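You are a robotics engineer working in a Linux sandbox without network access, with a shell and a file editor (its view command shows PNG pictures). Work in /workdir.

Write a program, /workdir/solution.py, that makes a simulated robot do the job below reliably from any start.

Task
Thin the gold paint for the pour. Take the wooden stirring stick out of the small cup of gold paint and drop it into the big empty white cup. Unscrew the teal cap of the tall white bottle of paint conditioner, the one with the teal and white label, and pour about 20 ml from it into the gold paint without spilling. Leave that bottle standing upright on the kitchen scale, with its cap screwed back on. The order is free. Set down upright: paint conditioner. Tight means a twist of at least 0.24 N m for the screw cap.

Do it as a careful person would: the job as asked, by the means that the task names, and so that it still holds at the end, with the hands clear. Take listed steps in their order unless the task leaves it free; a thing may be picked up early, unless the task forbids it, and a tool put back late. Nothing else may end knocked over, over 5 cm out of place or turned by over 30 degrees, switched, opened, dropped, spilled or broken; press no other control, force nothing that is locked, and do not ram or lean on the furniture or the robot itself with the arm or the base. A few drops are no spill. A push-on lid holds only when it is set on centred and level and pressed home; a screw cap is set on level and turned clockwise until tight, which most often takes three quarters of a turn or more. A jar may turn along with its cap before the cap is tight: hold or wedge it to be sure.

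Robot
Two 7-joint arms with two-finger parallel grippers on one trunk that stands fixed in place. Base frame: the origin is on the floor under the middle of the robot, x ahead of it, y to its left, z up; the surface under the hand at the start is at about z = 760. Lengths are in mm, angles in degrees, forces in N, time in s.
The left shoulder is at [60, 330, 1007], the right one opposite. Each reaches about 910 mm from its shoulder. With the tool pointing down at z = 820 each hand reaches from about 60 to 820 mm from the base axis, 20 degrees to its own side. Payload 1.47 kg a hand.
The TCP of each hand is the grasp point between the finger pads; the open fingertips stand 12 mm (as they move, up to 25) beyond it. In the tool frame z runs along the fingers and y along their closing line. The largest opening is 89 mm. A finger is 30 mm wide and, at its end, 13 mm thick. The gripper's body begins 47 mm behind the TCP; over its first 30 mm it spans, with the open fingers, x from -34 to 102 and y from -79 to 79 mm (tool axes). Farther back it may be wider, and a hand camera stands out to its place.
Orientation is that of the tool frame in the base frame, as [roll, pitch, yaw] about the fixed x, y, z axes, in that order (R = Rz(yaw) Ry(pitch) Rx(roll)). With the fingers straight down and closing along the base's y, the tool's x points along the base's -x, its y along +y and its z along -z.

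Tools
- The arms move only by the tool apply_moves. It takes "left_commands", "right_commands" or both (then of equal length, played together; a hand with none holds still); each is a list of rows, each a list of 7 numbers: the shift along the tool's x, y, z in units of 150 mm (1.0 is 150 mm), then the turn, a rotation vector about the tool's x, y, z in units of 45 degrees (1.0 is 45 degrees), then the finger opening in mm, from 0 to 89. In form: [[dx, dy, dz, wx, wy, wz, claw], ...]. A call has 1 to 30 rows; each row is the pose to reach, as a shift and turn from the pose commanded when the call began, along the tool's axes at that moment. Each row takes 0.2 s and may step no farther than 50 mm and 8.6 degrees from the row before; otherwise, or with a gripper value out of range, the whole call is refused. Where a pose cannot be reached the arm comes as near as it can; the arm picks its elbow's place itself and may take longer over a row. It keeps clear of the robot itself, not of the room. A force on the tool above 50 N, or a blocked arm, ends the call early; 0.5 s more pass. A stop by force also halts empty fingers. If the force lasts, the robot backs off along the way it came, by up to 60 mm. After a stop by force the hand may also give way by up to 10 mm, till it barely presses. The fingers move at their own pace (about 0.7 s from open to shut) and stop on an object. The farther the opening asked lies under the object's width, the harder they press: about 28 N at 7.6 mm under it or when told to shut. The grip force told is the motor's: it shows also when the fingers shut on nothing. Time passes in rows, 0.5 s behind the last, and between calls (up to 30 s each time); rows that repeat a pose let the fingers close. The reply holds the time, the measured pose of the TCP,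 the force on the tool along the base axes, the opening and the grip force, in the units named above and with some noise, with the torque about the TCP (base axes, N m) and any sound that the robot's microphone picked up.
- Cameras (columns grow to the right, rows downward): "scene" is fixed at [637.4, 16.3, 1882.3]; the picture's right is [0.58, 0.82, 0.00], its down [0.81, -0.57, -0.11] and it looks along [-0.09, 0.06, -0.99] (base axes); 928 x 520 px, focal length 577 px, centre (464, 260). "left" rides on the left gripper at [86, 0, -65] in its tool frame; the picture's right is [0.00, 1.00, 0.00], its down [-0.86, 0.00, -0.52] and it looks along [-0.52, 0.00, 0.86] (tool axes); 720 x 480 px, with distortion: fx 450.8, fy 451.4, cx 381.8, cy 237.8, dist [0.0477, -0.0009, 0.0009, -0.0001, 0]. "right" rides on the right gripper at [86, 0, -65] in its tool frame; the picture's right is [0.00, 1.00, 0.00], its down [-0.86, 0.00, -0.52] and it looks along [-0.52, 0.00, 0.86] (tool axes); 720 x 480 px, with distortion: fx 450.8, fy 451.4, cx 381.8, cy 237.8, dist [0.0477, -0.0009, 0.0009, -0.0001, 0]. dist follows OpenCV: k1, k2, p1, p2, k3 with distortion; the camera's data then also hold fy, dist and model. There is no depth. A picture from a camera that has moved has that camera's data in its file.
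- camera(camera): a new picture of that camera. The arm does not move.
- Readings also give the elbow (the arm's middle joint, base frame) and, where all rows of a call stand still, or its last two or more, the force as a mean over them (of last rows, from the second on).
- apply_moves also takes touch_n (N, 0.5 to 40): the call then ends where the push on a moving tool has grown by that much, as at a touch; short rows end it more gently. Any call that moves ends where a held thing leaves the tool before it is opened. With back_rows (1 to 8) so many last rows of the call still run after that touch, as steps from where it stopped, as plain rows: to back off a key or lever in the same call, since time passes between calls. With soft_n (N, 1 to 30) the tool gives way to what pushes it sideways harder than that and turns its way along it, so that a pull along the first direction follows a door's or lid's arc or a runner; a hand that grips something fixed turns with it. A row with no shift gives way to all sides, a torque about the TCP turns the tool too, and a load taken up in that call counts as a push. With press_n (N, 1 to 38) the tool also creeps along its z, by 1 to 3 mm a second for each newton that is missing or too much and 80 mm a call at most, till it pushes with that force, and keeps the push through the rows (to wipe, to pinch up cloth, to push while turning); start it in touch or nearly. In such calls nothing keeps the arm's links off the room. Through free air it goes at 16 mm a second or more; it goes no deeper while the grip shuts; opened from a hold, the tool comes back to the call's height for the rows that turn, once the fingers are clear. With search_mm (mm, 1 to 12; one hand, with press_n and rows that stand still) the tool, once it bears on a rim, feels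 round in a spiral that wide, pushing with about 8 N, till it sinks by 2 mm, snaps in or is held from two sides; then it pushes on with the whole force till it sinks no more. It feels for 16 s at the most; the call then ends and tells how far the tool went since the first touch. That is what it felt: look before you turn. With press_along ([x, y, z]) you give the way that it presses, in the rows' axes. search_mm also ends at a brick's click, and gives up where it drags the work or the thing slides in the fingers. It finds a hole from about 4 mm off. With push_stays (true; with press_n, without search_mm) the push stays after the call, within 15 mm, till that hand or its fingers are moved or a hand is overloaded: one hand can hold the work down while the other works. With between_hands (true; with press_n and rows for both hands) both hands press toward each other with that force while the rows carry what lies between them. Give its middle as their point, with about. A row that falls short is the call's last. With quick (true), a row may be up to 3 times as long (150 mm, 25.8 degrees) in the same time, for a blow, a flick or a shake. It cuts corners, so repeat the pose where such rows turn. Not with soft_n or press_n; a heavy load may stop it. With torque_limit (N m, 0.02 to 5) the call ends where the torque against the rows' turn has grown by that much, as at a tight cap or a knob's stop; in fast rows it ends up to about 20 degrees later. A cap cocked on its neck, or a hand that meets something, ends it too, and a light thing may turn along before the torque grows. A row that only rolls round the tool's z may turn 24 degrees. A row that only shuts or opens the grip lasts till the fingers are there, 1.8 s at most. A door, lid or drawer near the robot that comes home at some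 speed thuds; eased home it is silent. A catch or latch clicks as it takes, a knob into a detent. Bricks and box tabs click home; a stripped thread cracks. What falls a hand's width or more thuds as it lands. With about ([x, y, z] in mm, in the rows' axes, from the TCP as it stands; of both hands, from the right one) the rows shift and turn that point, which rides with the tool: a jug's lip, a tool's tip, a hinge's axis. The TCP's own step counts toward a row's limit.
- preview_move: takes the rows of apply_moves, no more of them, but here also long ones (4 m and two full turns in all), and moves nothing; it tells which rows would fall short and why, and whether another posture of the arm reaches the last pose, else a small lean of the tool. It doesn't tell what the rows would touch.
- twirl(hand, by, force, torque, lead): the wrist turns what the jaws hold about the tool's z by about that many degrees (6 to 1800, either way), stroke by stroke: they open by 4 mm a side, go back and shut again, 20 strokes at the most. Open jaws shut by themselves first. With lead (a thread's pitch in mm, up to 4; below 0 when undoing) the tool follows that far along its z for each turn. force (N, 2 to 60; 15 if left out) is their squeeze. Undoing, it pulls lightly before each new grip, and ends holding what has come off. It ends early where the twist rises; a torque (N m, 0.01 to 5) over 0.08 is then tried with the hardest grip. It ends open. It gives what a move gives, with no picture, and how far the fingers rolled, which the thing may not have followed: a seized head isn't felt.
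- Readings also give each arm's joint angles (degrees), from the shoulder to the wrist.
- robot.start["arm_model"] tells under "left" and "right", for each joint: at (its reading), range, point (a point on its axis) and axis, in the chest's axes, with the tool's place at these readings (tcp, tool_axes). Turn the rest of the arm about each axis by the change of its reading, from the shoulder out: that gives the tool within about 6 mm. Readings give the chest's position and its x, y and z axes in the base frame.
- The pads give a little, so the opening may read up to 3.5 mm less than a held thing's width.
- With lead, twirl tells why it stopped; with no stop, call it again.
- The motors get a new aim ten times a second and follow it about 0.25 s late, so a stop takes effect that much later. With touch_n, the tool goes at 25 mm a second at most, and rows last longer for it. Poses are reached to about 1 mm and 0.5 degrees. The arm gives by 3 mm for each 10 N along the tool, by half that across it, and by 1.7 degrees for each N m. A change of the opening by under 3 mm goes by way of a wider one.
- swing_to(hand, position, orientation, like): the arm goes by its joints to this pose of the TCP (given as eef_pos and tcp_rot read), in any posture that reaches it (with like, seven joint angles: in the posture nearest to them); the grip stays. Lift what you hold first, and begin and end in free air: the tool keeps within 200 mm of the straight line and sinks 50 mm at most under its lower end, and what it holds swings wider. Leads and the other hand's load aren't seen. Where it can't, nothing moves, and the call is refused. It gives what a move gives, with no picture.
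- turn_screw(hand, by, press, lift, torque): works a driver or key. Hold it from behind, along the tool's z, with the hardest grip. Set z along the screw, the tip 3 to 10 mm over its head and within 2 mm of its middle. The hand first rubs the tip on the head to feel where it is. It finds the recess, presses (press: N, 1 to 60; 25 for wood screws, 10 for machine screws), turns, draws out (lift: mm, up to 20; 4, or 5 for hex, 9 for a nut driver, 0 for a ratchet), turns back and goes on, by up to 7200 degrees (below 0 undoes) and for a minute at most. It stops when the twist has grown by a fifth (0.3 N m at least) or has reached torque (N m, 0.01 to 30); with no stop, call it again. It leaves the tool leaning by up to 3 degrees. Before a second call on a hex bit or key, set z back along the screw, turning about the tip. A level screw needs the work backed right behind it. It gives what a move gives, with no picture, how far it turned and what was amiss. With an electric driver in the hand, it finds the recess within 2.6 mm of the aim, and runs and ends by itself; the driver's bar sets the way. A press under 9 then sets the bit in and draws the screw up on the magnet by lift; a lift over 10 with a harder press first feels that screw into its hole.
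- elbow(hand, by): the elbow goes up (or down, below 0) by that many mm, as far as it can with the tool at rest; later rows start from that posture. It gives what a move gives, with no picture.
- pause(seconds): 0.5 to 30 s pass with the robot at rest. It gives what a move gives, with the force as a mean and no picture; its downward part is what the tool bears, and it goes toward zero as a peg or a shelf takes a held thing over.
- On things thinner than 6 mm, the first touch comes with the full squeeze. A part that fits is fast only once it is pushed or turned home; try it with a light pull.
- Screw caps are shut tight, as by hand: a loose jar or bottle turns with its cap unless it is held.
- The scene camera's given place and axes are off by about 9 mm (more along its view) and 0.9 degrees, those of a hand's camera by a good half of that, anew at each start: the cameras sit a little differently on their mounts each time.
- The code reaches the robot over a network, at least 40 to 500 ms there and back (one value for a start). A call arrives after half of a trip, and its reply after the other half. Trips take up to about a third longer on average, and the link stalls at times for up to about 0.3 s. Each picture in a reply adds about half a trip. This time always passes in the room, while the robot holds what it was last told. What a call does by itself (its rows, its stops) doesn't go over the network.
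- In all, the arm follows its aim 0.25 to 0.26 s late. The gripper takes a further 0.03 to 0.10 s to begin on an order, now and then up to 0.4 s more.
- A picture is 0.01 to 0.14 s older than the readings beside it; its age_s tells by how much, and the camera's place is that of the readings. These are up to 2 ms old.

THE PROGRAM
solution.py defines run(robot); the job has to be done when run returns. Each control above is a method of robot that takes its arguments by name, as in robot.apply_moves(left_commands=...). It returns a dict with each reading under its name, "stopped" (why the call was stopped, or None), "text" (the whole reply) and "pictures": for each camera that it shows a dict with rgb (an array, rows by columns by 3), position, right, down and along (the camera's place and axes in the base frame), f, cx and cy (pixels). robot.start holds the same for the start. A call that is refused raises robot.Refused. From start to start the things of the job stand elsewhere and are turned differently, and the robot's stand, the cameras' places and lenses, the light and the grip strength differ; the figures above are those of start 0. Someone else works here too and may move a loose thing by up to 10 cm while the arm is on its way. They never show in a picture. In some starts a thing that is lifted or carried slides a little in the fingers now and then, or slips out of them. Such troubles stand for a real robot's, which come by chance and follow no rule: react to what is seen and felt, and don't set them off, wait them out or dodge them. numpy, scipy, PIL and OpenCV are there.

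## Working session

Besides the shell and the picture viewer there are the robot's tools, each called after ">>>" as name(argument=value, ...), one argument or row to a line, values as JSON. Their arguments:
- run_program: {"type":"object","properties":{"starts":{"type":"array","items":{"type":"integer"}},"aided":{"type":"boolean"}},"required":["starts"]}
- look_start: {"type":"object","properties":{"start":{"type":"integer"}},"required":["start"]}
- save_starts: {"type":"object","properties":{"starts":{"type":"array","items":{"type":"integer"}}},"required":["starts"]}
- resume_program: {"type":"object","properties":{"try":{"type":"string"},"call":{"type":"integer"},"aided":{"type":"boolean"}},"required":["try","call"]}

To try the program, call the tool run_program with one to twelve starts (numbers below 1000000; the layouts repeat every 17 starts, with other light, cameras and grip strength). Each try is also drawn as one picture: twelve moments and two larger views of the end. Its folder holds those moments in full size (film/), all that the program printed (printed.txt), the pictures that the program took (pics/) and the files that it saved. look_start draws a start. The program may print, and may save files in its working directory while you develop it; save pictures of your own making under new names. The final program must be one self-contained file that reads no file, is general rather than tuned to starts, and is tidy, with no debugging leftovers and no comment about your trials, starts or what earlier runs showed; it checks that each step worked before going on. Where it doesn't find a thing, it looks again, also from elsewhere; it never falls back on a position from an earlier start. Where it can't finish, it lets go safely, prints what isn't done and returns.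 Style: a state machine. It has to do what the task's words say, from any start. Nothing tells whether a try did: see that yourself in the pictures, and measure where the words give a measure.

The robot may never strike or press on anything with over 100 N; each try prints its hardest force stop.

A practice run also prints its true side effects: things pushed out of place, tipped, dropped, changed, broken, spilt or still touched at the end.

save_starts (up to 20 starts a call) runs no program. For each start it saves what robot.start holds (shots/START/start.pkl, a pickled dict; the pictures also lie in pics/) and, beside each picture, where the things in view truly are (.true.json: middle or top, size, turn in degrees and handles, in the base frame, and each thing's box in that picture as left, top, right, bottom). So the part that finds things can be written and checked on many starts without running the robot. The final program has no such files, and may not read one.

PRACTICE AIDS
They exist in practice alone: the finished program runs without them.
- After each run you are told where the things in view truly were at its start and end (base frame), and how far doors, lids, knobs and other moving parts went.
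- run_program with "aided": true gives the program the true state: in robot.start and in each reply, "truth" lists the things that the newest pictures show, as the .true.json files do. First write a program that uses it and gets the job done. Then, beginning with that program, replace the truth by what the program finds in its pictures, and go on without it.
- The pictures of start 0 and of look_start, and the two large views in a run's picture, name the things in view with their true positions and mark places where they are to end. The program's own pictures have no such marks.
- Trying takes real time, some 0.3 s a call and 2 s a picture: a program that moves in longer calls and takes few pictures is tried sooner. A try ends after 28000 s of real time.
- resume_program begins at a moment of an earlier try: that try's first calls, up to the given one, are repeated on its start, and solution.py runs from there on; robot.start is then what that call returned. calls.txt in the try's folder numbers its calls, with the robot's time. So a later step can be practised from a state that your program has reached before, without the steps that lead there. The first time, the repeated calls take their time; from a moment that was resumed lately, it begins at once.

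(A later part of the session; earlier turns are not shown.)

```bash
cd /workdir/dev && cat src/d_job.py && cat dbg.py mk.py
```

```text
# ---------------------------------------------------------------- the job

WANTED = 20.0  # ml, and about as many grams
GRIP_HEIGHT = 128.0  # of the left hand over the bottle's foot
PAN_AHEAD = 104.0  # from the display's middle to the pan's
TIGHT = 0.4  # N m


def level_grip(azimuth, tilt=0.0):
    """The left tool's axes on the bottle, camera down; a tilt tips the mouth to the right."""
    return turn(heading(azimuth), tilt) @ frame(heading(azimuth), -UP)


class Spout:
    """The left tool's poses that tip the bottle over a cup, clear of the canvas."""

    def __init__(self, cup, azimuth):
        self.cup, self.azimuth = cup, azimuth
        self.mouth = np.array([GRIP_HEIGHT - MOUTH_HEIGHT, 0.0, 0.0])  # in the tool's axes

    def pose(self, tilt):
        lip = level_grip(self.azimuth, 83) @ (self.mouth - [0, MOUTH_RADIUS, 0])
        cos, sin = np.cos(np.radians(max(tilt, 18))), np.sin(np.radians(max(tilt, 18)))
        height = CANVAS + max(22 + GRIP_HEIGHT * cos + BOTTLE_RADIUS * sin, 101.0)
        return at_height(self.cup + 3 * heading(self.azimuth + 90) - lip, height), level_grip(self.azimuth, tilt)

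    def sweep(self, start, end, step):
        return [self.pose(tilt) for tilt in np.linspace(start, end, int(abs(end - start) / step) + 2)[1:]]

    def doorstep(self):
        """The pose by which the upright bottle goes round the cup."""
        position, axes = self.pose(0)
        return position - 150 * heading(self.azimuth), axes


class Job:
    """The state machine. Each state does one step, checks it and names the next state."""

    def __init__(self, robot):
        self.robot = robot
        readings = dict(robot.start)
        self.left, self.right = Arm(robot, "left", readings), Arm(robot, "right", readings)
        self.first_scene = View(robot.start["pictures"]["scene"])
        self.gold_cup = self.big_cup = self.scale = self.spout = None
        self.stick_foot = None  # in the right tool's axes
        self.level = None  # of the paint before any pouring
        self.full_weight = None
        self.poured = 0.0
        self.pours = 0
        self.first_drop = 79.0  # a tilt at which nothing runs yet
        self.capped = True
        self.todo = ["stick in the big cup", "20 ml poured", "bottle on the scale", "cap screwed on"]

    def run(self):
        state, visits = "calibrate", {}
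        while state != "finished":
            visits[state] = visits.get(state, 0) + 1
            if visits[state] > 5:
                print(f"Giving up at the step '{state}'.")
                self.let_go()
                break
            log("==", state, self.left.readings["time_s"])  #DBG
            try:
                state = getattr(self, state)()
            except Slipped as slip:
                print(f"{state}: {slip}")
                state = f"recover_{slip.thing}"
            except Trouble as trouble:
                print(f"{state}: {trouble}")
        print("Not done: " + ", ".join(self.todo) + "." if self.todo else f"Done, with {self.poured:.0f} ml poured.")

    def mark(self, item, done=True):
        self.todo = [other for other in self.todo if other != item] + ([] if done else [item])

    # ------------------------------------------------------------ looking for things

    def scene(self):
        return View(self.robot.camera(camera="scene")["pictures"]["scene"])

    def spot(self, finder, name):
        """Roughly where a thing is: by the scene camera, past the arms if need be, or by a hand's."""
        place = finder(self.scene())
        if place is not None:
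            return place
        free = [arm for arm in (self.right, self.left) if arm is self.right or arm.claw > 0 and arm.position[2] > CLEAR - 50]
        for arm in free:
            arm.park()
        place = finder(self.scene())
        for arm in free:
            for x, y in ((480, 380), (480, 80), (780, 20), (760, 330)):
                if place is None:
                    target = np.array([x, y * arm.side, TABLE])
                    arm.swing(*viewing(target, arm.outwards(target), 85, 480))
                    place = finder(arm.look())
            if place is None:
                arm.park()
        if place is None:
            raise Trouble(f"the {name} isn't to be seen")
        return place

    @property
    def pan(self):
        return on_scale(self.scale, PAN_AHEAD, 0.0)

    def look_at_scale(self):
        """Bring the right camera over the display and find the scale anew."""
        for _ in range(3):
            if self.scale is None:
                self.scale = self.spot(find_scale, "scale")
            display = at_height(self.scale, PAN)
            pose = viewing(display, self.scale[2] - 75, 117.5, 360, 3.6)
            if apart(self.right.position, pose[0]) > 5:
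                self.right.travel(*pose)
            view = self.right.look()
            found = fit_display(view, self.scale)
            self.scale = find_scale(view, display) if found is None else found
            if self.scale is not None and apart(self.scale, display) < 35:
                log("scale", self.pan, self.scale[2])  #DBG
                return view
        raise Trouble("the scale's display isn't to be seen")

    # ------------------------------------------------------------ the stick

    def calibrate(self):
        self.right.calibrate()
        self.right.park()
        self.left.calibrate()
        self.left.park()
        return "take_stick"

    def take_stick(self):
        arm = self.right
        arm.rise()
        arm.open(40)
        cup, views = self.spot(find_gold_cup, "gold paint"), []
        for side in (-22, 24):
            pose = arm.first_in_reach(viewing(cup + 6 * UP, arm.outwards(cup) + side, dip, 220) for dip in (68, 60, 52))
            if not views:
                arm.swing(at_height(pose[0] - 60 * heading(arm.outwards(cup)), CLEAR), pose[1])
            arm.move(*pose)
            views.append(arm.look())
            before, cup = cup, find_gold_cup(views[-1], cup)
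            if cup is None or apart(cup, before) > (60, 4)[len(views) - 1]:
                raise Trouble("the gold paint isn't where it was seen")
        self.gold_cup, self.level = cup, np.mean([paint_level(view, cup) for view in views])
        stick = find_stick(views, cup)
        log("gold", cup, "level", self.level, "stick", getattr(find_stick, "d", None))  #DBG
        if stick is None:
            raise Trouble("the stick isn't to be seen in the gold paint")

        top, along = stick
        grasp, axes = arm.first_in_reach(self.stick_grasps(top, along))
        arm.place(grasp - 45 * axes[:, 2], axes)
        cup = find_gold_cup(arm.look(settle=False), cup)
        if cup is None or apart(cup, self.gold_cup) > 3:
            raise Trouble("the gold paint has been moved")
        arm.move(grasp - 12 * axes[:, 2], axes, step=12)
        if arm.move(grasp, axes, step=4, touch=3):
            raise Trouble("the fingers met something at the stick")
        arm.grip("stick", 1, 14)
        self.stick_foot = arm.axes.T @ (top - STICK_LENGTH * along - arm.position), arm.axes.T @ along
        arm.move(grasp + 40 * along, axes, step=8)
        arm.move(grasp + 60 * along + 70 * UP, axes, step=12)
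        return "drop_stick"

    def stick_grasps(self, top, along):
        """Poses that pinch the stick's top, by its edges where the arm can, else by its faces."""
        across = unit(np.cross(UP, along))
        outwards = self.right.outwards(top)
        for closing in sorted((across, np.cross(along, across)), key=lambda way: abs(way @ heading(outwards, 42))):
            for dip in (42, 36, 28):
                wish = heading(outwards, dip)
                axes = frame(wish - closing * (wish @ closing), UP)
                axes = frame(axes[:, 2], np.cross(closing * np.sign(closing @ axes[:, 1]), axes[:, 2]))
                yield top - 20 * along - 20 * axes[:, 2], axes

    def drop_stick(self):
        arm = self.right
        arm.rise(CLEAR - 40)
        rim = self.spot(find_big_cup, "big cup")
        foot, along = self.stick_foot
        axes = pointing(arm.outwards(rim), np.clip(90 - np.degrees(np.arctan2(along[0], -along[2])), 20, 110))
        for _ in range(4):
            arm.move(rim + 85 * UP - axes @ foot, axes, step=30)
            before, rim = rim, find_big_cup(arm.look(), rim)
            if rim is None:
                raise Trouble("the big cup isn't where it was seen")
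            if apart(rim, before) < 8:
                break
        else:
            raise Trouble("the big cup doesn't stay in place")
        log("big cup", rim)  #DBG
        self.big_cup, hover = rim, arm.position
        low = rim - 75 * UP - axes @ foot
        arm.move(rim + 15 * UP - axes @ foot, axes, step=20)
        if arm.move(at_height(low, max(low[2], BIG_RIM + 36)), axes, step=5, touch=3):
            raise Trouble("the stick met something over the big cup")
        arm.open(35)
        arm.move(hover, axes)
        view = arm.look()
        rim = find_big_cup(view, rim)
        if rim is None or not holds_stick(view, rim):
            return "recover_stick"
        self.mark("stick in the big cup")
        return "take_bottle"

    def recover_stick(self):
        raise Trouble("the stick is lost")

    # ------------------------------------------------------------ the bottle

    def take_bottle(self):
        arm = self.left
        if arm.position[2] < CLEAR - 50:
            self.withdraw_left()
        if self.scale is None:
            self.look_at_scale()
        self.right.travel(at_height(self.pan + [-60, -230, 0], CLEAR), pointing(-40, 90))
        foot = at_height(self.spot(find_cap, "bottle"), TABLE)
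        azimuth = np.clip(arm.outwards(foot) - 65, -95, -50)
        ahead, axes = heading(azimuth), level_grip(azimuth)
        arm.swing(foot + (GRIP_HEIGHT + 250) * UP - 140 * ahead, axes, FROM_THE_SIDE)
        cap = find_cap(self.scene(), foot)
        if cap is not None and apart(cap, foot) > 15:
            raise Trouble("the bottle has been moved")
        arm.move(foot + GRIP_HEIGHT * UP - 140 * ahead, axes)
        for _ in range(6):
            foot = find_bottle_from_side(arm.look(), foot, TABLE)
            if foot is None:
                raise Trouble("the bottle isn't where it was seen")
            offset = axes.T @ (foot + GRIP_HEIGHT * UP - arm.position)
            log("bottle", foot, offset)  #DBG
            if abs(offset[1]) < 4 and 60 < offset[2] < 80:
                break
            arm.move(foot + GRIP_HEIGHT * UP - (70 if abs(offset[1]) < 35 else 130) * ahead, axes, step=25)
        else:
            raise Trouble("the bottle doesn't stay in place")
        grasp = foot + GRIP_HEIGHT * UP
        arm.move(grasp - 45 * ahead, axes, step=12)
        arm.place(grasp - 30 * ahead, axes, step=8, tolerance=0.8)
        if arm.move(grasp, axes, step=3, touch=3):
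            raise Trouble("a finger met the bottle")
        arm.grip("bottle", 78, 87.5)
        arm.move(grasp + 48 * UP, axes, step=12)
        return "set_on_scale"

    def withdraw_left(self):
        arm = self.left
        arm.open()
        arm.move(arm.position - 24 * arm.axes[:, 2], step=6)
        arm.move(arm.position - 60 * arm.axes[:, 2], step=20)
        arm.rise(CLEAR + 50)

    def over_pan(self, height):
        return self.pan + (GRIP_HEIGHT + height) * UP, level_grip(self.left.outwards(self.pan) - 22)

    def set_on_scale(self):
        arm = self.left
        arm.move(*self.over_pan(max(30, arm.position[2] - PAN - GRIP_HEIGHT)), step=22, step_turn=4)
        arm.move(*self.over_pan(30), step=15)
        for _ in range(3):
            self.look_at_scale()
            if apart(arm.position, self.pan) < 6:
                break
            self.right.rise()
            arm.move(*self.over_pan(30), step=15, step_turn=4)
        if not arm.move(*self.over_pan(-10), step=2.5, touch=5):
            raise Trouble("the bottle didn't meet the scale")
        arm.open()
        return "unscrew" if self.capped else "weigh"

    def hold_bottle(self):
        """Take hold of the bottle that stands between the open fingers."""
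        arm = self.left
        if arm.load is None:
            if abs(arm.position[2] - PAN - GRIP_HEIGHT) > 2:
                arm.move(at_height(arm.position, PAN + GRIP_HEIGHT), step=4)
            arm.grip("bottle", 78, 87.5)

    def recover_bottle(self):
        raise Trouble("the bottle is lost")

    # ------------------------------------------------------------ the cap

    def unscrew(self):
        arm = self.right
        self.hold_bottle()
        self.mark("bottle on the scale")
        axes = pointing(self.scale[2] - 75, 90)
        top = at_height(self.left.position, PAN + CAP_TOP)
        arm.rise(top[2] + 60)
        arm.open(50)
        arm.move(top + 60 * UP, axes)
        top = find_cap(arm.look(), top, 30, top[2])
        if top is None:
            raise Trouble("the cap isn't on the bottle")
        log("cap", top, self.left.position)  #DBG
        arm.place(top + 27 * UP, axes, step=12, tolerance=0.8)
        if arm.move(top + 2 * UP, axes, step=4, touch=4):
            raise Trouble("a finger met the cap")
        self.mark("cap screwed on", False)
        if "come off" not in arm.twirl(-1080, 1.0):
            raise Trouble("the cap hasn't come off")
        arm.load, self.capped = "cap", False
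        arm.move(arm.position + 50 * UP, step=10)
        return "weigh"

    def weigh(self):
        self.left.open()
        readings = []
        for _ in range(4):
            grams = read_display(self.look_at_scale(), self.scale)
            log("grams", grams, read_display.d)  #DBG
            if grams is not None and grams > 200:
                readings.append(grams)
                if len(readings) > 1 and abs(readings[-1] - readings[-2]) <= 1:
                    break
        else:
            raise Trouble("the scale shows no steady weight")
        self.mark("bottle on the scale")
        weight = np.mean(readings[-2:])
        if self.full_weight is None:
            self.full_weight = weight
        self.poured = self.full_weight - weight
        log("poured", self.poured)  #DBG
        if self.poured < WANTED - 3 and self.pours < 3:
            return "carry_to_paint"
        self.mark("20 ml poured", abs(self.poured - WANTED) <= 5)
        return "screw_on"

    def screw_on(self):
        arm = self.right
        self.hold_bottle()
        axes = pointing(arm.outwards(self.pan), 90)
        mouth = at_height(self.left.position, PAN + MOUTH_HEIGHT)
        arm.rise(mouth[2] + 65)
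        arm.move(mouth + 65 * UP, axes)
        view = arm.look()
        mouth = find_mouth(view, mouth, UP, 15 * np.eye(3)[:2])
        held = find_held_cap(view, arm.position, arm.axes)
        log("mouth", mouth, find_mouth.s, "held", getattr(find_held_cap, "d", None), self.left.position)  #DBG
        if mouth is None or held is None:
            raise Trouble("the cap and the bottle's mouth aren't both to be seen")
        top, axis = held
        if angle_between(axis, -UP) > 4:
            axes = axes @ turn(np.cross(axis, -UP), angle_between(axis, -UP))
        seat = at_height(mouth, PAN + CAP_TOP + THREAD_PITCH) - axes @ top
        arm.place(seat + 18 * UP, axes, step=12)
        touched = arm.move(seat - 7 * UP, axes, step=2, touch=3)
        log("seated", touched, arm.position - seat)  #DBG
        if not touched or arm.position[2] > seat[2] + 5:
            raise Trouble("the cap didn't go onto the neck")
        self.capped = True
        return "tighten"

    def tighten(self):
        arm = self.right
        tight = "torque" in arm.twirl(720, TIGHT)
        arm.open(52)
        arm.move(arm.position + 55 * UP, step=15)
        view, top = arm.look(), at_height(self.left.position, PAN + CAP_TOP)
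        patch = min(blobs(teal(view, glare=True), 1500), key=lambda patch: np.linalg.norm(patch[0] - view.project(top)), default=None)
        if patch is None:
            return "recover_cap"
        top, miss = fit_outline([(view, patch[1])], lambda place: cap_shape() + place, top)
        log("tight", tight, top, miss)  #DBG
        if not tight:
            arm.place(top + 27 * UP, arm.axes, step=12)
            arm.move(top + 2 * UP, step=4, touch=4)
            raise Trouble("the cap isn't tight yet")
        self.mark("cap screwed on")
        return "clear_hands"

    def recover_cap(self):
        raise Trouble("the cap is lost")

    # ------------------------------------------------------------ the pour

    def watch_paint(self):
        """Bring the right camera to the gold cup and find the cup anew."""
        arm = self.right
        for _ in range(3):
            if self.gold_cup is None:
                self.gold_cup = self.spot(find_gold_cup, "gold paint")
            cup = self.gold_cup
            pose = arm.first_in_reach(viewing(cup, arm.outwards(cup) + side, 54, 215, 8) for side in (32, 22, 10))
            if apart(arm.position, pose[0]) > 5:
                arm.travel(pose[0] + 70 * UP, pose[1])
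                self.gold_cup = find_gold_cup(arm.look(), cup)
                if self.gold_cup is None or apart(self.gold_cup, cup) > 12:
                    continue
                arm.move(*pose)
            self.gold_cup = find_gold_cup(arm.look(), cup)
            if self.gold_cup is not None and apart(self.gold_cup, cup) < 12:
                return self.gold_cup
        raise Trouble("the gold paint doesn't stay in place")

    def plan_spout(self, cup):
        """The way to hold the bottle that leaves the elbow and the wrist the most room."""
        def strain(spout):
            joints = self.left.linkage.solve(*spout.pose(84), (15, 65, 10, 60, 160, 40, -60))
            return np.inf if joints is None else max((joints[4] - 150) / 25, (60 - joints[3]) / 35)

        spout = min((Spout(cup, self.left.outwards(cup) + side) for side in range(-12, 9, 2)), key=strain)
        if strain(spout) == np.inf:
            raise Trouble("the gold paint is out of the left arm's reach")
        return spout

    def carry_to_paint(self):
        arm = self.left
        self.hold_bottle()
        self.spout = self.plan_spout(self.watch_paint())
        log("spout", self.spout.cup, self.spout.azimuth)  #DBG
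        self.mark("bottle on the scale", False)
        arm.move(at_height(arm.position, self.spout.pose(0)[0][2]), step=12)
        arm.move(*self.spout.doorstep(), step=22, step_turn=4)
        cup = find_gold_cup(self.right.look(settle=False), self.gold_cup, 10)
        if cup is None:
            raise Trouble("the gold paint has been moved")
        arm.move(*self.spout.pose(0), step=20)
        return "pour"

    def pour(self):
        arm, spout = self.left, self.spout
        self.pours += 1
        arm.follow(spout.sweep(0, 60, 6) + spout.sweep(60, 70, 4))
        view = self.right.look()
        cup = find_gold_cup(view, spout.cup, 20)
        expected = arm.position + arm.axes @ spout.mouth
        sight = frame(expected - view.origin, UP).T
        mouth = find_mouth(view, expected, -arm.axes[:, 0], sight * [[22], [22], [18]])
        log("aim", cup, None if mouth is None else arm.axes.T @ (mouth - arm.position), find_mouth.s)  #DBG
        if cup is not None and mouth is not None:
            spout.cup, spout.mouth = cup, arm.axes.T @ (mouth - arm.position)
            arm.follow(spout.sweep(70, self.first_drop, 3))
            self.dose()
        return "stand_up"

    def dose(self):
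        """Tip a little at a time and watch the paint rise; returns when it is time to tip back."""
        arm, spout, cup = self.left, self.spout, self.spout.cup
        tilt, begun, history = self.first_drop, None, []
        while tilt < 92:
            view = self.right.look(settle=False)
            now = arm.readings["time_s"]
            volume, width = gold_volume(self.level, paint_level(view, cup)), stream_width(view, cup)
            history.append((now, volume))
            log("dose t %.1f tilt %.2f is %.2f V %.1f q %.2f w %.2f" % (now, tilt, angle_between(-arm.axes[:, 0], UP), volume, paint_level.d[1].max(), width))  #DBG
            if begun is None and width > 0.4:
                begun, self.first_drop = now, tilt - 0.5
                tilt += 0.3
            if begun is None:
                tilt += 0.7
            else:
                then, earlier = history[max(0, len(history) - 3)]
                rate = np.clip((volume - earlier) / max(now - then, 0.5), 0, 4)
                if volume + 1.6 * rate > WANTED or now - begun > 30:
                    return
                tilt += 0.25 if width < 1.5 else 0.1 if width < 3 else -0.1
            arm.follow([spout.pose(tilt)])

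    def stand_up(self):
        arm, spout = self.left, self.spout
        tilt = angle_between(-arm.axes[:, 0], UP)
        if tilt > 72:
            arm.follow(spout.sweep(tilt, 72, 5) + [spout.pose(72)] * 4)
            log("after V %.1f" % gold_volume(self.level, paint_level(self.right.look(settle=False), spout.cup)))  #DBG
        arm.follow(spout.sweep(min(tilt, 72), 0, 6))
        arm.move(*spout.doorstep(), step=20)
        return "set_on_scale"

    # ------------------------------------------------------------ the end

    def clear_hands(self):
        self.right.travel(at_height(self.pan + [-60, -200, 0], CLEAR), self.right.axes)
        self.withdraw_left()
        return "finished"

    def let_go(self):
        pass


def run(robot):
    with warnings.catch_warnings():
        warnings.simplefilter("ignore")
        Job(robot).run()

# ---- development only
import time as _time
_T0=_time.time()
np.set_printoptions(precision=1,suppress=True,linewidth=200)
def log(*a): print(*a,flush=True)
def log_reply(arm,control,r):
    h=arm.hand
    with open('moves.txt','a') as f: f.write('%6.1f %5.0f %s %s %s %s F%s op %.1f %.0f q%s\n'%(r['time_s'],_time.time()-_T0,h[0],getattr(control,'__name__','?'),r[h+'_eef_pos'],r[h+'_tcp_rot'],r[h+'_force'],r[h+'_opening'],r[h+'_grip_force'],np.round(r[h+'_joint angles']).astype(int).tolist()))
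    for l in r['text'].split('\n'):
        if l.strip() and not any(k in l for k in('_eef_pos','_tcp_rot','t_force','_ft_torque','_opening','_grip_force','_joint angles','_elbow','chest ','time_s','joints allow','mean force','changed by as much','strokes:')): print('   >> %.1f'%r['time_s'],l[:200])
import glob,sys
src=''.join(open(f).read() for f in sorted(glob.glob('/workdir/dev/src/*.py')))
dev=src+open('/workdir/dev/dbg.py').read()
open('/workdir/dev/sol.py','w').write(dev)
final=''.join(l for l in src.splitlines(True) if '#DBG' not in l)
if __name__=='__main__':
    out=final if sys.argv[1]=='final' else dev
    compile(out,'solution.py','exec'); open('/workdir/solution.py','w').write(out); print(len(out.splitlines()),'lines')
```

```bash
cd /workdir/dev && cat src/b_vision.py
```

```text
# ---------------------------------------------------------------- pictures

class View:
    """One white-balanced picture with the geometry of the camera that took it."""

    def __init__(self, picture, mount=np.zeros(6)):
        rgb = np.asarray(picture["rgb"], np.float32)
        pixels = rgb[::4, ::4].reshape(-1, 3)
        pale = pixels[(pixels.min(1) > 0.7 * pixels.max(1)) & (pixels.sum(1) >= np.median(pixels.sum(1)))]
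        white = np.median(pale, axis=0) if len(pale) else np.full(3, 190.0)
        self.rgb = rgb * (190 / np.maximum(white, 1)).astype(np.float32)
        self.grey = self.rgb.mean(2)
        self.focal = np.array([picture["f"], picture.get("fy", picture["f"])], float)
        self.centre = np.array([picture["cx"], picture["cy"]], float)
        self.dist = np.array(picture.get("dist", np.zeros(5)), float)
        self.given = (np.array(picture["position"], float),
                      np.column_stack([picture["right"], picture["down"], picture["along"]]))
        self.remount(mount)

    def remount(self, mount):
        """Correct the camera's given pose by a shift and a turn in its own axes."""
        origin, axes = self.given
        self.origin = origin + axes @ mount[:3]
        self.axes = axes @ Rotation.from_rotvec(mount[3:], degrees=True).as_matrix()

    def project(self, points):
        local = (np.asarray(points, float) - self.origin) @ self.axes
        depth = np.maximum(local[..., 2], 1.0)
        x, y = np.clip(local[..., 0] / depth, -3, 3), np.clip(local[..., 1] / depth, -3, 3)
        k1, k2, p1, p2, k3 = self.dist
        r2 = x * x + y * y
        gain = 1 + r2 * (k1 + r2 * (k2 + r2 * k3))
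        bent = np.stack([x * gain + 2 * p1 * x * y + p2 * (r2 + 2 * x * x),
                         y * gain + p1 * (r2 + 2 * y * y) + 2 * p2 * x * y], -1)
        return bent * self.focal + self.centre

    def rays(self, pixels):
        flat = (np.asarray(pixels, float).reshape(-1, 1, 2) - self.centre) / self.focal
        flat = cv2.undistortPoints(flat, np.eye(3), self.dist).reshape(-1, 2)
        rays = np.column_stack([flat, np.ones(len(flat))]) @ self.axes.T
        return rays.reshape(np.shape(pixels)[:-1] + (3,))

    def on_level(self, pixels, z):
        rays = self.rays(pixels)
        return self.origin + rays * ((z - self.origin[2]) / rays[..., 2:])

    def pixel_size(self, point):
        return float(np.linalg.norm(point - self.origin) / self.focal[0])

    def sample(self, points, image=None):
        """The picture's values at a grid of points in space; zero outside the picture."""
        at = self.project(points).astype(np.float32)
        return cv2.remap(self.grey if image is None else image, at[..., 0], at[..., 1], cv2.INTER_LINEAR)


def level_grid(near, reach, z, step):
    """Points on a level plane, x along the rows: round a point, or else over the whole table."""
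    middle, half = (TABLE_MIDDLE, TABLE_HALF) if near is None else (near, (reach, reach))
    x, y = np.meshgrid(middle[0] + np.arange(-half[0], half[0] + step, step),
                       middle[1] + np.arange(-half[1], half[1] + step, step), indexing="ij")
    return np.stack([x, y, np.full_like(x, z)], -1)


def within(point, near, reach):
    if near is None:
        return bool(np.all(np.abs(point[:2] - TABLE_MIDDLE) < TABLE_HALF))
    return apart(point, near) < reach


def mount_error(views):
    """How a hand camera really sits, from the marks on the table in several of its views."""
    sift = cv2.SIFT_create(2500, contrastThreshold=0.012)
    marks = []
    for view in views:
        view.remount(np.zeros(6))
        points, looks = sift.detectAndCompute(np.clip(view.grey, 0, 255).astype(np.uint8), None)
        if len(points) > 20:
            marks.append((view, np.array([point.pt for point in points]), looks))
    pairs = []
    for k, (one, spots, looks) in enumerate(marks):
        for other, other_spots, other_looks in marks[:k]:
            same = np.array([(a.queryIdx, a.trainIdx) for a, b in cv2.BFMatcher().knnMatch(looks, other_looks, k=2)
                             if a.distance < 0.8 * b.distance], int).reshape(-1, 2)
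            if len(same):
                a, b = spots[same[:, 0]], other_spots[same[:, 1]]
                close = np.linalg.norm(one.on_level(a, TABLE) - other.on_level(b, TABLE), axis=1) < 40
                if close.any():
                    pairs.append((one, a[close], other, b[close]))
    if len(pairs) < 3:
        return None

    def misses(mount):
        for view in views:
            view.remount(mount)
        gaps = [(one.on_level(a, TABLE) - other.on_level(b, TABLE))[:, :2].ravel() for one, a, other, b in pairs]
        return np.concatenate(gaps + [mount / [10, 10, 10, 1, 1, 1]])

    mount = np.zeros(6)
    for scale in (4.0, 1.5, 0.6):
        mount = least_squares(misses, mount, loss="cauchy", f_scale=scale, x_scale=[1, 1, 1, 0.1, 0.1, 0.1]).x
    agreeing = np.linalg.norm(misses(mount).reshape(-1, 2), axis=1) < 1.2
    return mount if agreeing.sum() > 80 else None


# ---------------------------------------------------------------- finding things

OUTLINE = circle(36)[:, :2].T


def teal(view, glare=False):
    """Teal pixels; with glare, also the paler ones that a shiny cap shows from close by."""
    red, green, blue = cv2.split(cv2.GaussianBlur(view.rgb, (0, 0), 1.5 if glare else 0.7))
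    strong = (red < (0.87 if glare else 0.74) * green) & (green - red > 8)
    return strong & (green < 160) & (blue > 0.88 * green) & (blue < 1.35 * green)


def gold(view):
    red, green, blue = cv2.split(cv2.GaussianBlur(view.rgb, (0, 0), 0.7))
    return (blue < 0.62 * red) & (red - blue > 22) & (green > 0.62 * red) & (green < 0.97 * red)


def blobs(mask, least):
    """Each patch of a mask as (middle, how far it reaches in each outline direction, area)."""
    for contour in cv2.findContours(mask.astype(np.uint8), cv2.RETR_EXTERNAL, cv2.CHAIN_APPROX_SIMPLE)[0]:
        area = cv2.contourArea(contour)
        if area >= least:
            points = contour[:, 0].astype(float)
            yield (points.min(0) + points.max(0)) / 2, (points @ OUTLINE).max(0) + 0.4, area


def fit_outline(patches, shape, guess, prior=lambda numbers: []):
    """Fit the convex outline of shape(numbers) to (view, extent) patches: the numbers, the miss in pixels."""
    def misses(numbers):
        points, blur = shape(numbers[:-1]), numbers[-1]
        gaps = [(view.project(points) @ OUTLINE).max(0) - extent - blur for view, extent in patches]
        return np.concatenate(gaps + [prior(numbers), [blur - 0.5]])

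    numbers = np.append(guess, 0.5)
    for loss in ("soft_l1", "cauchy"):
        numbers = least_squares(misses, numbers, loss=loss, max_nfev=40).x
    return numbers[:-1], float(np.percentile(np.abs(misses(numbers)), 75) + 0.25 * abs(numbers[-1] - 0.5))


def find_round(view, mask, shape, z, near, reach, slack):
    """The place at height z where a shape best fills a patch of the mask, or None."""
    best, best_miss = None, slack
    radius = np.ptp(shape[:, 0]) / 2
    for middle, extent, area in blobs(mask, 25):
        guess = view.on_level(middle, z + shape[:, 2].mean())
        size = radius / view.pixel_size(guess)
        if not within(guess, near, reach) or not 0.45 < area / (np.pi * size ** 2) < 3:
            continue
        place, miss = fit_outline([(view, extent)], lambda xy: shape + at_height(xy, z), guess[:2])
        if miss / (size + 8) < best_miss:
            best, best_miss = at_height(place, z), miss / (size + 8)
    find_round.miss = best_miss  #DBG
    return best


def cap_shape(axes=np.eye(3)):
    """The cap's two edges, about the middle of its top."""
    edge = circle(48, axes) * CAP_RADIUS
    return np.vstack([edge, edge - axes[:, 2] * CAP_HEIGHT])


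def find_cap(view, near=None, reach=150, top=TABLE + CAP_TOP):
    for glare in (False, True):
        place = find_round(view, teal(view, glare), cap_shape(), top, near, reach, 0.06)
        if place is not None:
            return place
    return None


def find_gold_cup(view, near=None, reach=150):
    """The middle of the rim of the small cup that is gold inside."""
    mask = cv2.morphologyEx(gold(view).astype(np.uint8), cv2.MORPH_CLOSE, np.ones((3, 3), np.uint8))
    return find_round(view, mask, circle(48) * (GOLD_RADIUS - 1.5), GOLD_RIM, near, reach, 0.09)


def find_big_cup(view, near=None, reach=150):
    """The middle of the big cup's rim: a light ring with a darker inside."""
    step = 2.0
    grid = level_grid(near, reach + BIG_RADIUS + 10, BIG_RIM, step)
    blur = max(0.5, 1.0 / view.pixel_size(grid.mean((0, 1))))
    plan = view.sample(grid, cv2.GaussianBlur(view.grey, (0, 0), blur))
    margin = int((BIG_RADIUS + 10) / step)

    def shifted(offset):
        shift = np.float32([[1, 0, -offset[1] / step], [0, 1, -offset[0] / step]])
        return cv2.warpAffine(plan, shift, plan.shape[::-1])[margin:-margin, margin:-margin]

    score = 0
    for way in circle(40):
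        rim, inside, deep, outside = (shifted(way * (BIG_RADIUS + d)) for d in (0, -5.5, -14, 6))
        score = score + (np.tanh((rim - inside) / 6) + 0.5 * np.tanh((rim - deep) / 14)
                         + 0.5 * np.tanh((rim - outside) / 6)) * (deep > 25) / 80
    best = np.unravel_index(np.argmax(score), score.shape)
    find_big_cup.score = score  #DBG
    return grid[margin:-margin, margin:-margin][best] if score[best] > 0.64 else None


def scale_pattern(x, y):
    """How light the scale is at these places from its display's middle; x leads to the pan."""
    edge = np.hypot(np.maximum(np.abs(x - 86) - 94, 0), np.maximum(np.abs(y) - 69, 0)) - 16
    shade = np.where(edge < 0, 1.0, 0.8 + 0.013 * np.minimum(edge, 12))
    shade[(np.abs(x) < 12) & (np.abs(y) < 30)] = 0.66
    shade[np.hypot(x, y + 55) < 9] = 0.35
    return shade.astype(np.float32)


def likeness(a, b):
    a, b = a - a.mean(), b - b.mean()
    return float((a * b).sum() / np.sqrt((a * a).sum() * (b * b).sum() + 1e-6))


def on_scale(scale, x, y):
    """Points on the scale's top; a scale is (x and y of its display, azimuth towards its pan)."""
    return (at_height(scale, PAN) + np.multiply.outer(x, heading(scale[2]))
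            + np.multiply.outer(y, heading(scale[2] + 90)))


def fit_display(view, scale):
    """Refine a scale's place by its display and button; None if they aren't there."""
    x, y = np.meshgrid(np.arange(-19, 19.1, 0.5), np.arange(-72, 37.1, 0.5), indexing="ij")
    sharp = max(1.0, view.pixel_size(at_height(scale, PAN)))
    inked = (np.abs(x) < 11) & (np.abs(y) < 26) | (np.hypot(x, y + 55) < 6)
    for blur in (3.0, sharp):
        pattern = cv2.GaussianBlur(scale_pattern(x, y), (0, 0), blur / 0.5)

        def unlike(place):
            seen = cv2.GaussianBlur(view.sample(on_scale(place, x, y)), (0, 0), blur / 0.6)
            keep = ~inked if blur < 1.5 else np.ones_like(inked)
            return -likeness(seen[keep], pattern[keep])

        start = scale + np.vstack([np.zeros(3), blur * np.eye(3)])
        fit = minimize(unlike, scale, method="Nelder-Mead", options={"initial_simplex": start, "xatol": 0.05, "fatol": 1})
        scale = fit.x
    fit_display.score = -fit.fun  #DBG
    return scale if fit.fun < -0.7 else None


def find_scale(view, near=None, reach=150):
    step, half = 2.5, 28
    grid = level_grid(near, reach + half * step, PAN, step)
    plan = view.sample(grid, cv2.GaussianBlur(view.grey, (0, 0), max(0.5, 1.2 / view.pixel_size(grid.mean((0, 1))))))
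    plan[::2, ::2] += 4  # blank parts of the plan would match anything
    x, y = np.meshgrid(*[np.arange(-half, half + 1) * step] * 2, indexing="ij")
    matches = []
    for azimuth in range(-180, 180, 10):
        cos, sin = heading(azimuth)[:2]
        pattern = cv2.GaussianBlur(scale_pattern(x * cos + y * sin + 20, y * cos - x * sin - 15), (0, 0), 0.8)
        score = cv2.matchTemplate(plan, pattern, cv2.TM_CCOEFF_NORMED)
        row, column = np.unravel_index(np.argmax(score), score.shape)
        display = on_scale(np.append(grid[row + half, column + half, :2], azimuth), -20, 15)
        matches.append((score[row, column], np.append(display[:2], azimuth)))
    matches.sort(key=lambda match: -match[0])
    find_scale.m = [m[0] for m in matches[:6]]  #DBG
    for _, guess in matches[:3]:
        scale = fit_display(view, guess)
        if scale is not None:
            return scale
    return None


DIGITS = """
    ...    |     ..    |    ....   |    ...    |       ..  |  ........ |     ...   |  .......  |    ....   |     ..    |
   ++##+.  |   .+##.   |  .+####+. |  .+####+. |     .+#+. | .+######+.|   .+###+  | +########+|  .+####+. |  .+###+.  |
  +##+###. |  .####+   | .+######+ | .#######+ |     +###+ | .###+++++.|  +######+ | +########+| .###++##+.| .###+###. |
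 .##+..+#+.| .+#+##+   | +##+..+##.| +##...+##.|    .####. | .##.      | .##+..+#+.|       .##.| +##.  +##.| +##. .+#+.|
 .##.  .##.| .+..##+   | .++   .##.| .+.   .##.|   .+#+##+ | .##.      | +#+.   .. |       +#+ | +##.  .##.|.+#+   .##.|
 +#+.  .##+|    .##+   |       +##.|       +##.|   +#+.##. | .##.....  | +#+. ..   |      .##. | .##.  +##.|.+#+   .##+|
 +#+   .##+|    .##+   |      .##+.|    ..+##+ |  .#+..##. | .#######. |.+#+++#++. |     .##+  | .+#+++##+ |.+#+.  .##+|
 +#+   .+#+|    .##+   |     .+##. |    +###+  | .+#. .##. | .###++###.|.####+###+ |     +##.  |  .#####+. | +##+..+##+|
 +#+   .+#+|    .##+   |    .###.  |    .+###+ | +#+  .##. | .+..  .##+|.###. .+##.|    .##+   | .+#+.++#+.| .+#######+|
.+#+   .##+|    .##+   |   .##+.   |       +##.|.##....##+.|       .+#+|.+#+   .##.|    +##.   | +#+.  .##+|  .++++.##+|
.+#+.  .##.|    .##+   |  .##+.    |  .    .##+|.#########+|        +#+|.+#+   .##+|    ##+    |.+#+   .+#+|       .##.|
 .##.  .##.|    .+#+   | .##+.     |.+#+   .##+|.++++++###+| .++   .##+| +#+.  .##.|   .##+    |.+#+   .##+| ...   +##.|
 .+#+..+#+ |  ...##+...| +##+......| +##+..+##.|      .##+ | +##+..+##.| .##+..+##.|   +##.    | +##. .+##.| .##+..##+ |
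  .#####+. | .+#######+|.+########+| .+######+ |      .+#. | .+######+ |  +######. |   +##.    | .+##++##+.| .+#####+. |
   .++++.  | .++++++++.| +++++++++.|  .+++++.  |       ++. |  ..++++.  |   .++++.  |   .++     |  .+++++.  |  .+++++.  |
"""


def read_display(view, scale):
    """The grams that the scale shows, if it plainly shows three digits."""
    x, y = np.meshgrid(np.arange(12, -12, -0.25), np.arange(30, -30, -0.25), indexing="ij")
    face = view.sample(on_scale(scale, x, y))
    rows = [row.split("|") for row in DIGITS.strip("\n").split("\n")]
    glyphs = [cv2.resize(np.float32([[-" .+#".index(mark) for mark in row[digit]] for row in rows]), None, fx=4, fy=4)
              for digit in range(10)]
    grams = 0
    for left in (11, 55, 100):
        cell = face[3:75, left:left + 55]
        scores = [cv2.matchTemplate(cell, glyph, cv2.TM_CCOEFF_NORMED).max() for glyph in glyphs]
        read_display.d = getattr(read_display, "d", [])[-2:] + [np.sort(scores)[-2:].round(2).tolist()]  #DBG
        if max(scores) < 0.85:
            return None
        grams = 10 * grams + int(np.argmax(scores))
    return grams


def find_bottle_from_side(view, near, foot):
    """The foot of the bottle's axis, seen from below its shoulder: its cap first, then its two sides."""
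    places = []
    for middle, extent, area in blobs(teal(view, glare=True), 120):
        if unit(view.rays(middle))[2] > 0.3:
            front = view.on_level(middle, foot + CAP_TOP - 11)
            place = at_height(front + 13 * heading(bearing(front - view.origin)), foot)
            if apart(place, near) < 150 and 15 < (extent[0] + extent[18]) * view.pixel_size(front) < 42:
                places.append((area, place))
    if not places:
        return None
    guess = max(places, key=lambda place: place[0])[1]

    distance, ahead = apart(guess, view.origin), bearing(guess - view.origin)
    azimuths = ahead + np.arange(-40, 40, 0.05)
    ring = np.column_stack([np.cos(np.radians(azimuths)), np.sin(np.radians(azimuths)), 0 * azimuths])
    heights = np.linspace(view.origin[2] + 0.1 * distance, foot + 145, 60)
    wall = at_height(view.origin, 0) + ring * distance + heights[:, None, None] * UP
    colours = cv2.GaussianBlur(view.sample(wall, view.rgb), (0, 0), sigmaX=2, sigmaY=1)
    change = np.roll(colours, -2, 1) - np.roll(colours, 2, 1)
    edges = np.log1p(np.linalg.norm(change, axis=2) / 2).mean(0)

    def outermost(at, outwards):
        return np.interp(at, azimuths, edges) - 0.7 * np.interp(at + 0.45 * outwards, azimuths, edges)

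    way, far = np.meshgrid(ahead + np.arange(-3, 3, 0.025), distance + np.arange(-9, 9, 0.25))
    half = np.degrees(np.arcsin(np.minimum(BOTTLE_RADIUS / far, 1)))
    one, other = outermost(way - half, -1), outermost(way + half, 1)
    best = np.unravel_index(np.argmax(one + other - ((far - distance) / 12) ** 2), way.shape)
    find_bottle_from_side.d = edges, guess, one[best], other[best]  #DBG
    if min(one[best], other[best]) < 0.4:
        return None
    return at_height(view.origin + far[best] * heading(way[best]), foot)


def wood(view, around):
    """Bare wood: warmer than the white things round a point, paler than the paint."""
    white = np.median(view.sample(level_grid(around, 70, around[2], 4), view.rgb).reshape(-1, 3), axis=0)
    red, green, blue = cv2.split(cv2.GaussianBlur(view.rgb / np.maximum(white, 1), (0, 0), 0.8))
    mask = (blue < 0.89 * red) & (blue > 0.63 * red) & (green < red) & (green > 0.85 * red) & (red > 0.45)
    size = int(np.clip(3.0 / view.pixel_size(around), 2, 9))
    return cv2.morphologyEx(mask.astype(np.uint8), cv2.MORPH_OPEN,
                            cv2.getStructuringElement(cv2.MORPH_ELLIPSE, (size | 1, size | 1)))


def stick_shape(numbers):
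    """The bare part of the stick: its top, the azimuth that it leans to, its slope and its length."""
    along, across = heading(numbers[3], -numbers[4]), heading(numbers[3] + 90)
    plate = [(0, 0), (0.5, 2), (0.5, -2), (2, 4), (2, -4), (5, 5), (5, -5), (numbers[5], 5), (numbers[5], -5)]
    face = np.array([numbers[:3] - along * down + across * side for down, side in plate])
    return np.vstack([face + np.cross(along, across), face - np.cross(along, across)])


def find_stick(views, cup):
    """The top of the stick that leans in the gold cup, and the direction up along it; or None."""
    patches, leans = [], []
    for view in views:
        near = [(area, extent, view.on_level(middle, cup[2] + 20)) for middle, extent, area in blobs(wood(view, cup), 120)]
        near = [patch for patch in near if apart(patch[2], cup) < 60]
        if not near:
            return None
        _, extent, middle = max(near, key=lambda patch: patch[0])
        patches.append((view, extent))
        leans.append(middle - cup)
    lean = bearing(np.mean(leans, axis=0))

    def rests_on_rim(numbers):
        along = heading(numbers[3], -numbers[4])
        contact = numbers[:3] - along * (numbers[2] - cup[2]) / along[2]
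        return [apart(contact, cup) - (GOLD_RADIUS - 2), (numbers[4] - 56) / 4]

    guess = np.append(cup + 48 * heading(lean) + 41 * UP, [lean, 56, 55])
    numbers, miss = fit_outline(patches, stick_shape, guess, rests_on_rim)
    find_stick.d = numbers, miss  #DBG
    return (numbers[:3], heading(numbers[3], -numbers[4])) if miss < 3 else None


def gold_wall_radius(z):
    return GOLD_RADIUS - 0.5 - 0.13 * (GOLD_RIM - z)


def gold_volume(low, high):
    """The ml between two levels in the gold cup."""
    return np.pi * gold_wall_radius((low + high) / 2) ** 2 * (high - low) / 1000


def far_wall(view, cup):
    """The inside of the gold cup's far wall, unrolled: heights from the top down, and colours."""
    heights = np.arange(GOLD_RIM - 3, CANVAS + 18, -0.25)
    ways = np.array([heading(bearing(cup - view.origin) + side) for side in np.arange(-70, 70.1)])
    wall = at_height(cup, 0) + ways * gold_wall_radius(heights)[:, None, None] + heights[:, None, None] * UP
    return heights, view.sample(wall, view.rgb)


def paint_level(view, cup):
    """The height at which the dark wall ends and the lighter paint begins."""
    heights, colours = far_wall(view, cup)
    light = np.log(cv2.GaussianBlur(colours[..., 0] + colours[..., 1], (0, 0), 2) + 10)
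    rise = np.clip(light[10:] - light[:-10], -0.1, 0.3)
    rise = cv2.GaussianBlur(rise.mean(1), (0, 0), 2).ravel()
    paint_level.d = heights[5:-5], rise  #DBG
    return float(heights[5 + np.argmax(rise)])


def stream_width(view, cup):
    """How many mm of the far wall's top the white stream hides."""
    _, colours = far_wall(view, cup)
    blue = colours[8:28, :, 2]
    wall = np.median(blue, axis=1, keepdims=True)
    cover = np.clip((blue - wall - 12) / 100, 0, 1)
    return float(cover.sum(1).mean() * np.radians(GOLD_RADIUS))


def find_mouth(view, near, axis, spans):
    """The middle of the bottle's open mouth, a dark hole in a light lip, within near +- each of the spans."""
    ring = circle(40, frame(axis, np.cross(axis, view.origin - near)))
    image = cv2.GaussianBlur(view.grey, (0, 0), 0.7)
    for share in (1.0, 0.12, 0.03):
        steps = np.meshgrid(*[np.linspace(-1, 1, count) for count in (31, 31, 7)[:len(spans)]])
        places = near + np.stack(steps, -1).reshape(-1, len(spans)) @ (np.array(spans) * share)
        lip, hole, deep = (view.sample(places[:, None] + ring * (MOUTH_RADIUS + d), image) for d in (0.6, -1.0, -3.0))
        score = (np.tanh((lip - hole) / 25) + np.tanh((lip - deep) / 40)).mean(1) / 2
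        near = places[np.argmax(score)]
    find_mouth.s = score.max()  #DBG
    return near if score.max() > 0.7 else None


def find_held_cap(view, position, axes):
    """The cap between the fingers: the middle of its top and its axis, in the tool's axes; or None."""
    def cap_axes(numbers):
        return Rotation.from_rotvec([0, numbers[3], 0], degrees=True).as_matrix() @ frame(-UP, np.array([1.0, 0, 0]))

    def shape(numbers):
        return position + (numbers[:3] + cap_shape(cap_axes(numbers))) @ axes.T

    patches = [patch for patch in blobs(teal(view, glare=True), 4000) if np.linalg.norm(patch[0] - view.project(position)) < 110]
    if not patches:
        return None
    extent = max(patches, key=lambda patch: patch[2])[1]
    numbers, miss = fit_outline([(view, extent)], shape, np.array([0, 0, -3.0, 0]), lambda numbers: [numbers[3] / 4])
    find_held_cap.d = numbers, miss  #DBG
    return (numbers[:3], cap_axes(numbers)[:, 2]) if miss < 5 else None


def holds_stick(view, rim):
    """Whether wood or paint shows inside the big cup."""
    inside = view.sample(rim + circle(240) * np.linspace(1, BIG_RADIUS - 5, 40)[:, None, None], view.rgb)
    red, blue = inside[..., 0], inside[..., 2]
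    warm = (blue < 0.84 * red) & (red - blue > 12)
    holds_stick.d = warm.mean()  #DBG
    return warm.mean() > 0.003
```

```bash
cd /workdir/dev && (git init -q . 2>/dev/null; git add src dbg.py mk.py 2>/dev/null && git -c user.name=me -c user.email=a@b commit -qm first) ; cp -r src src_v1; python3 mk.py dev
```

```text
1262 lines
```

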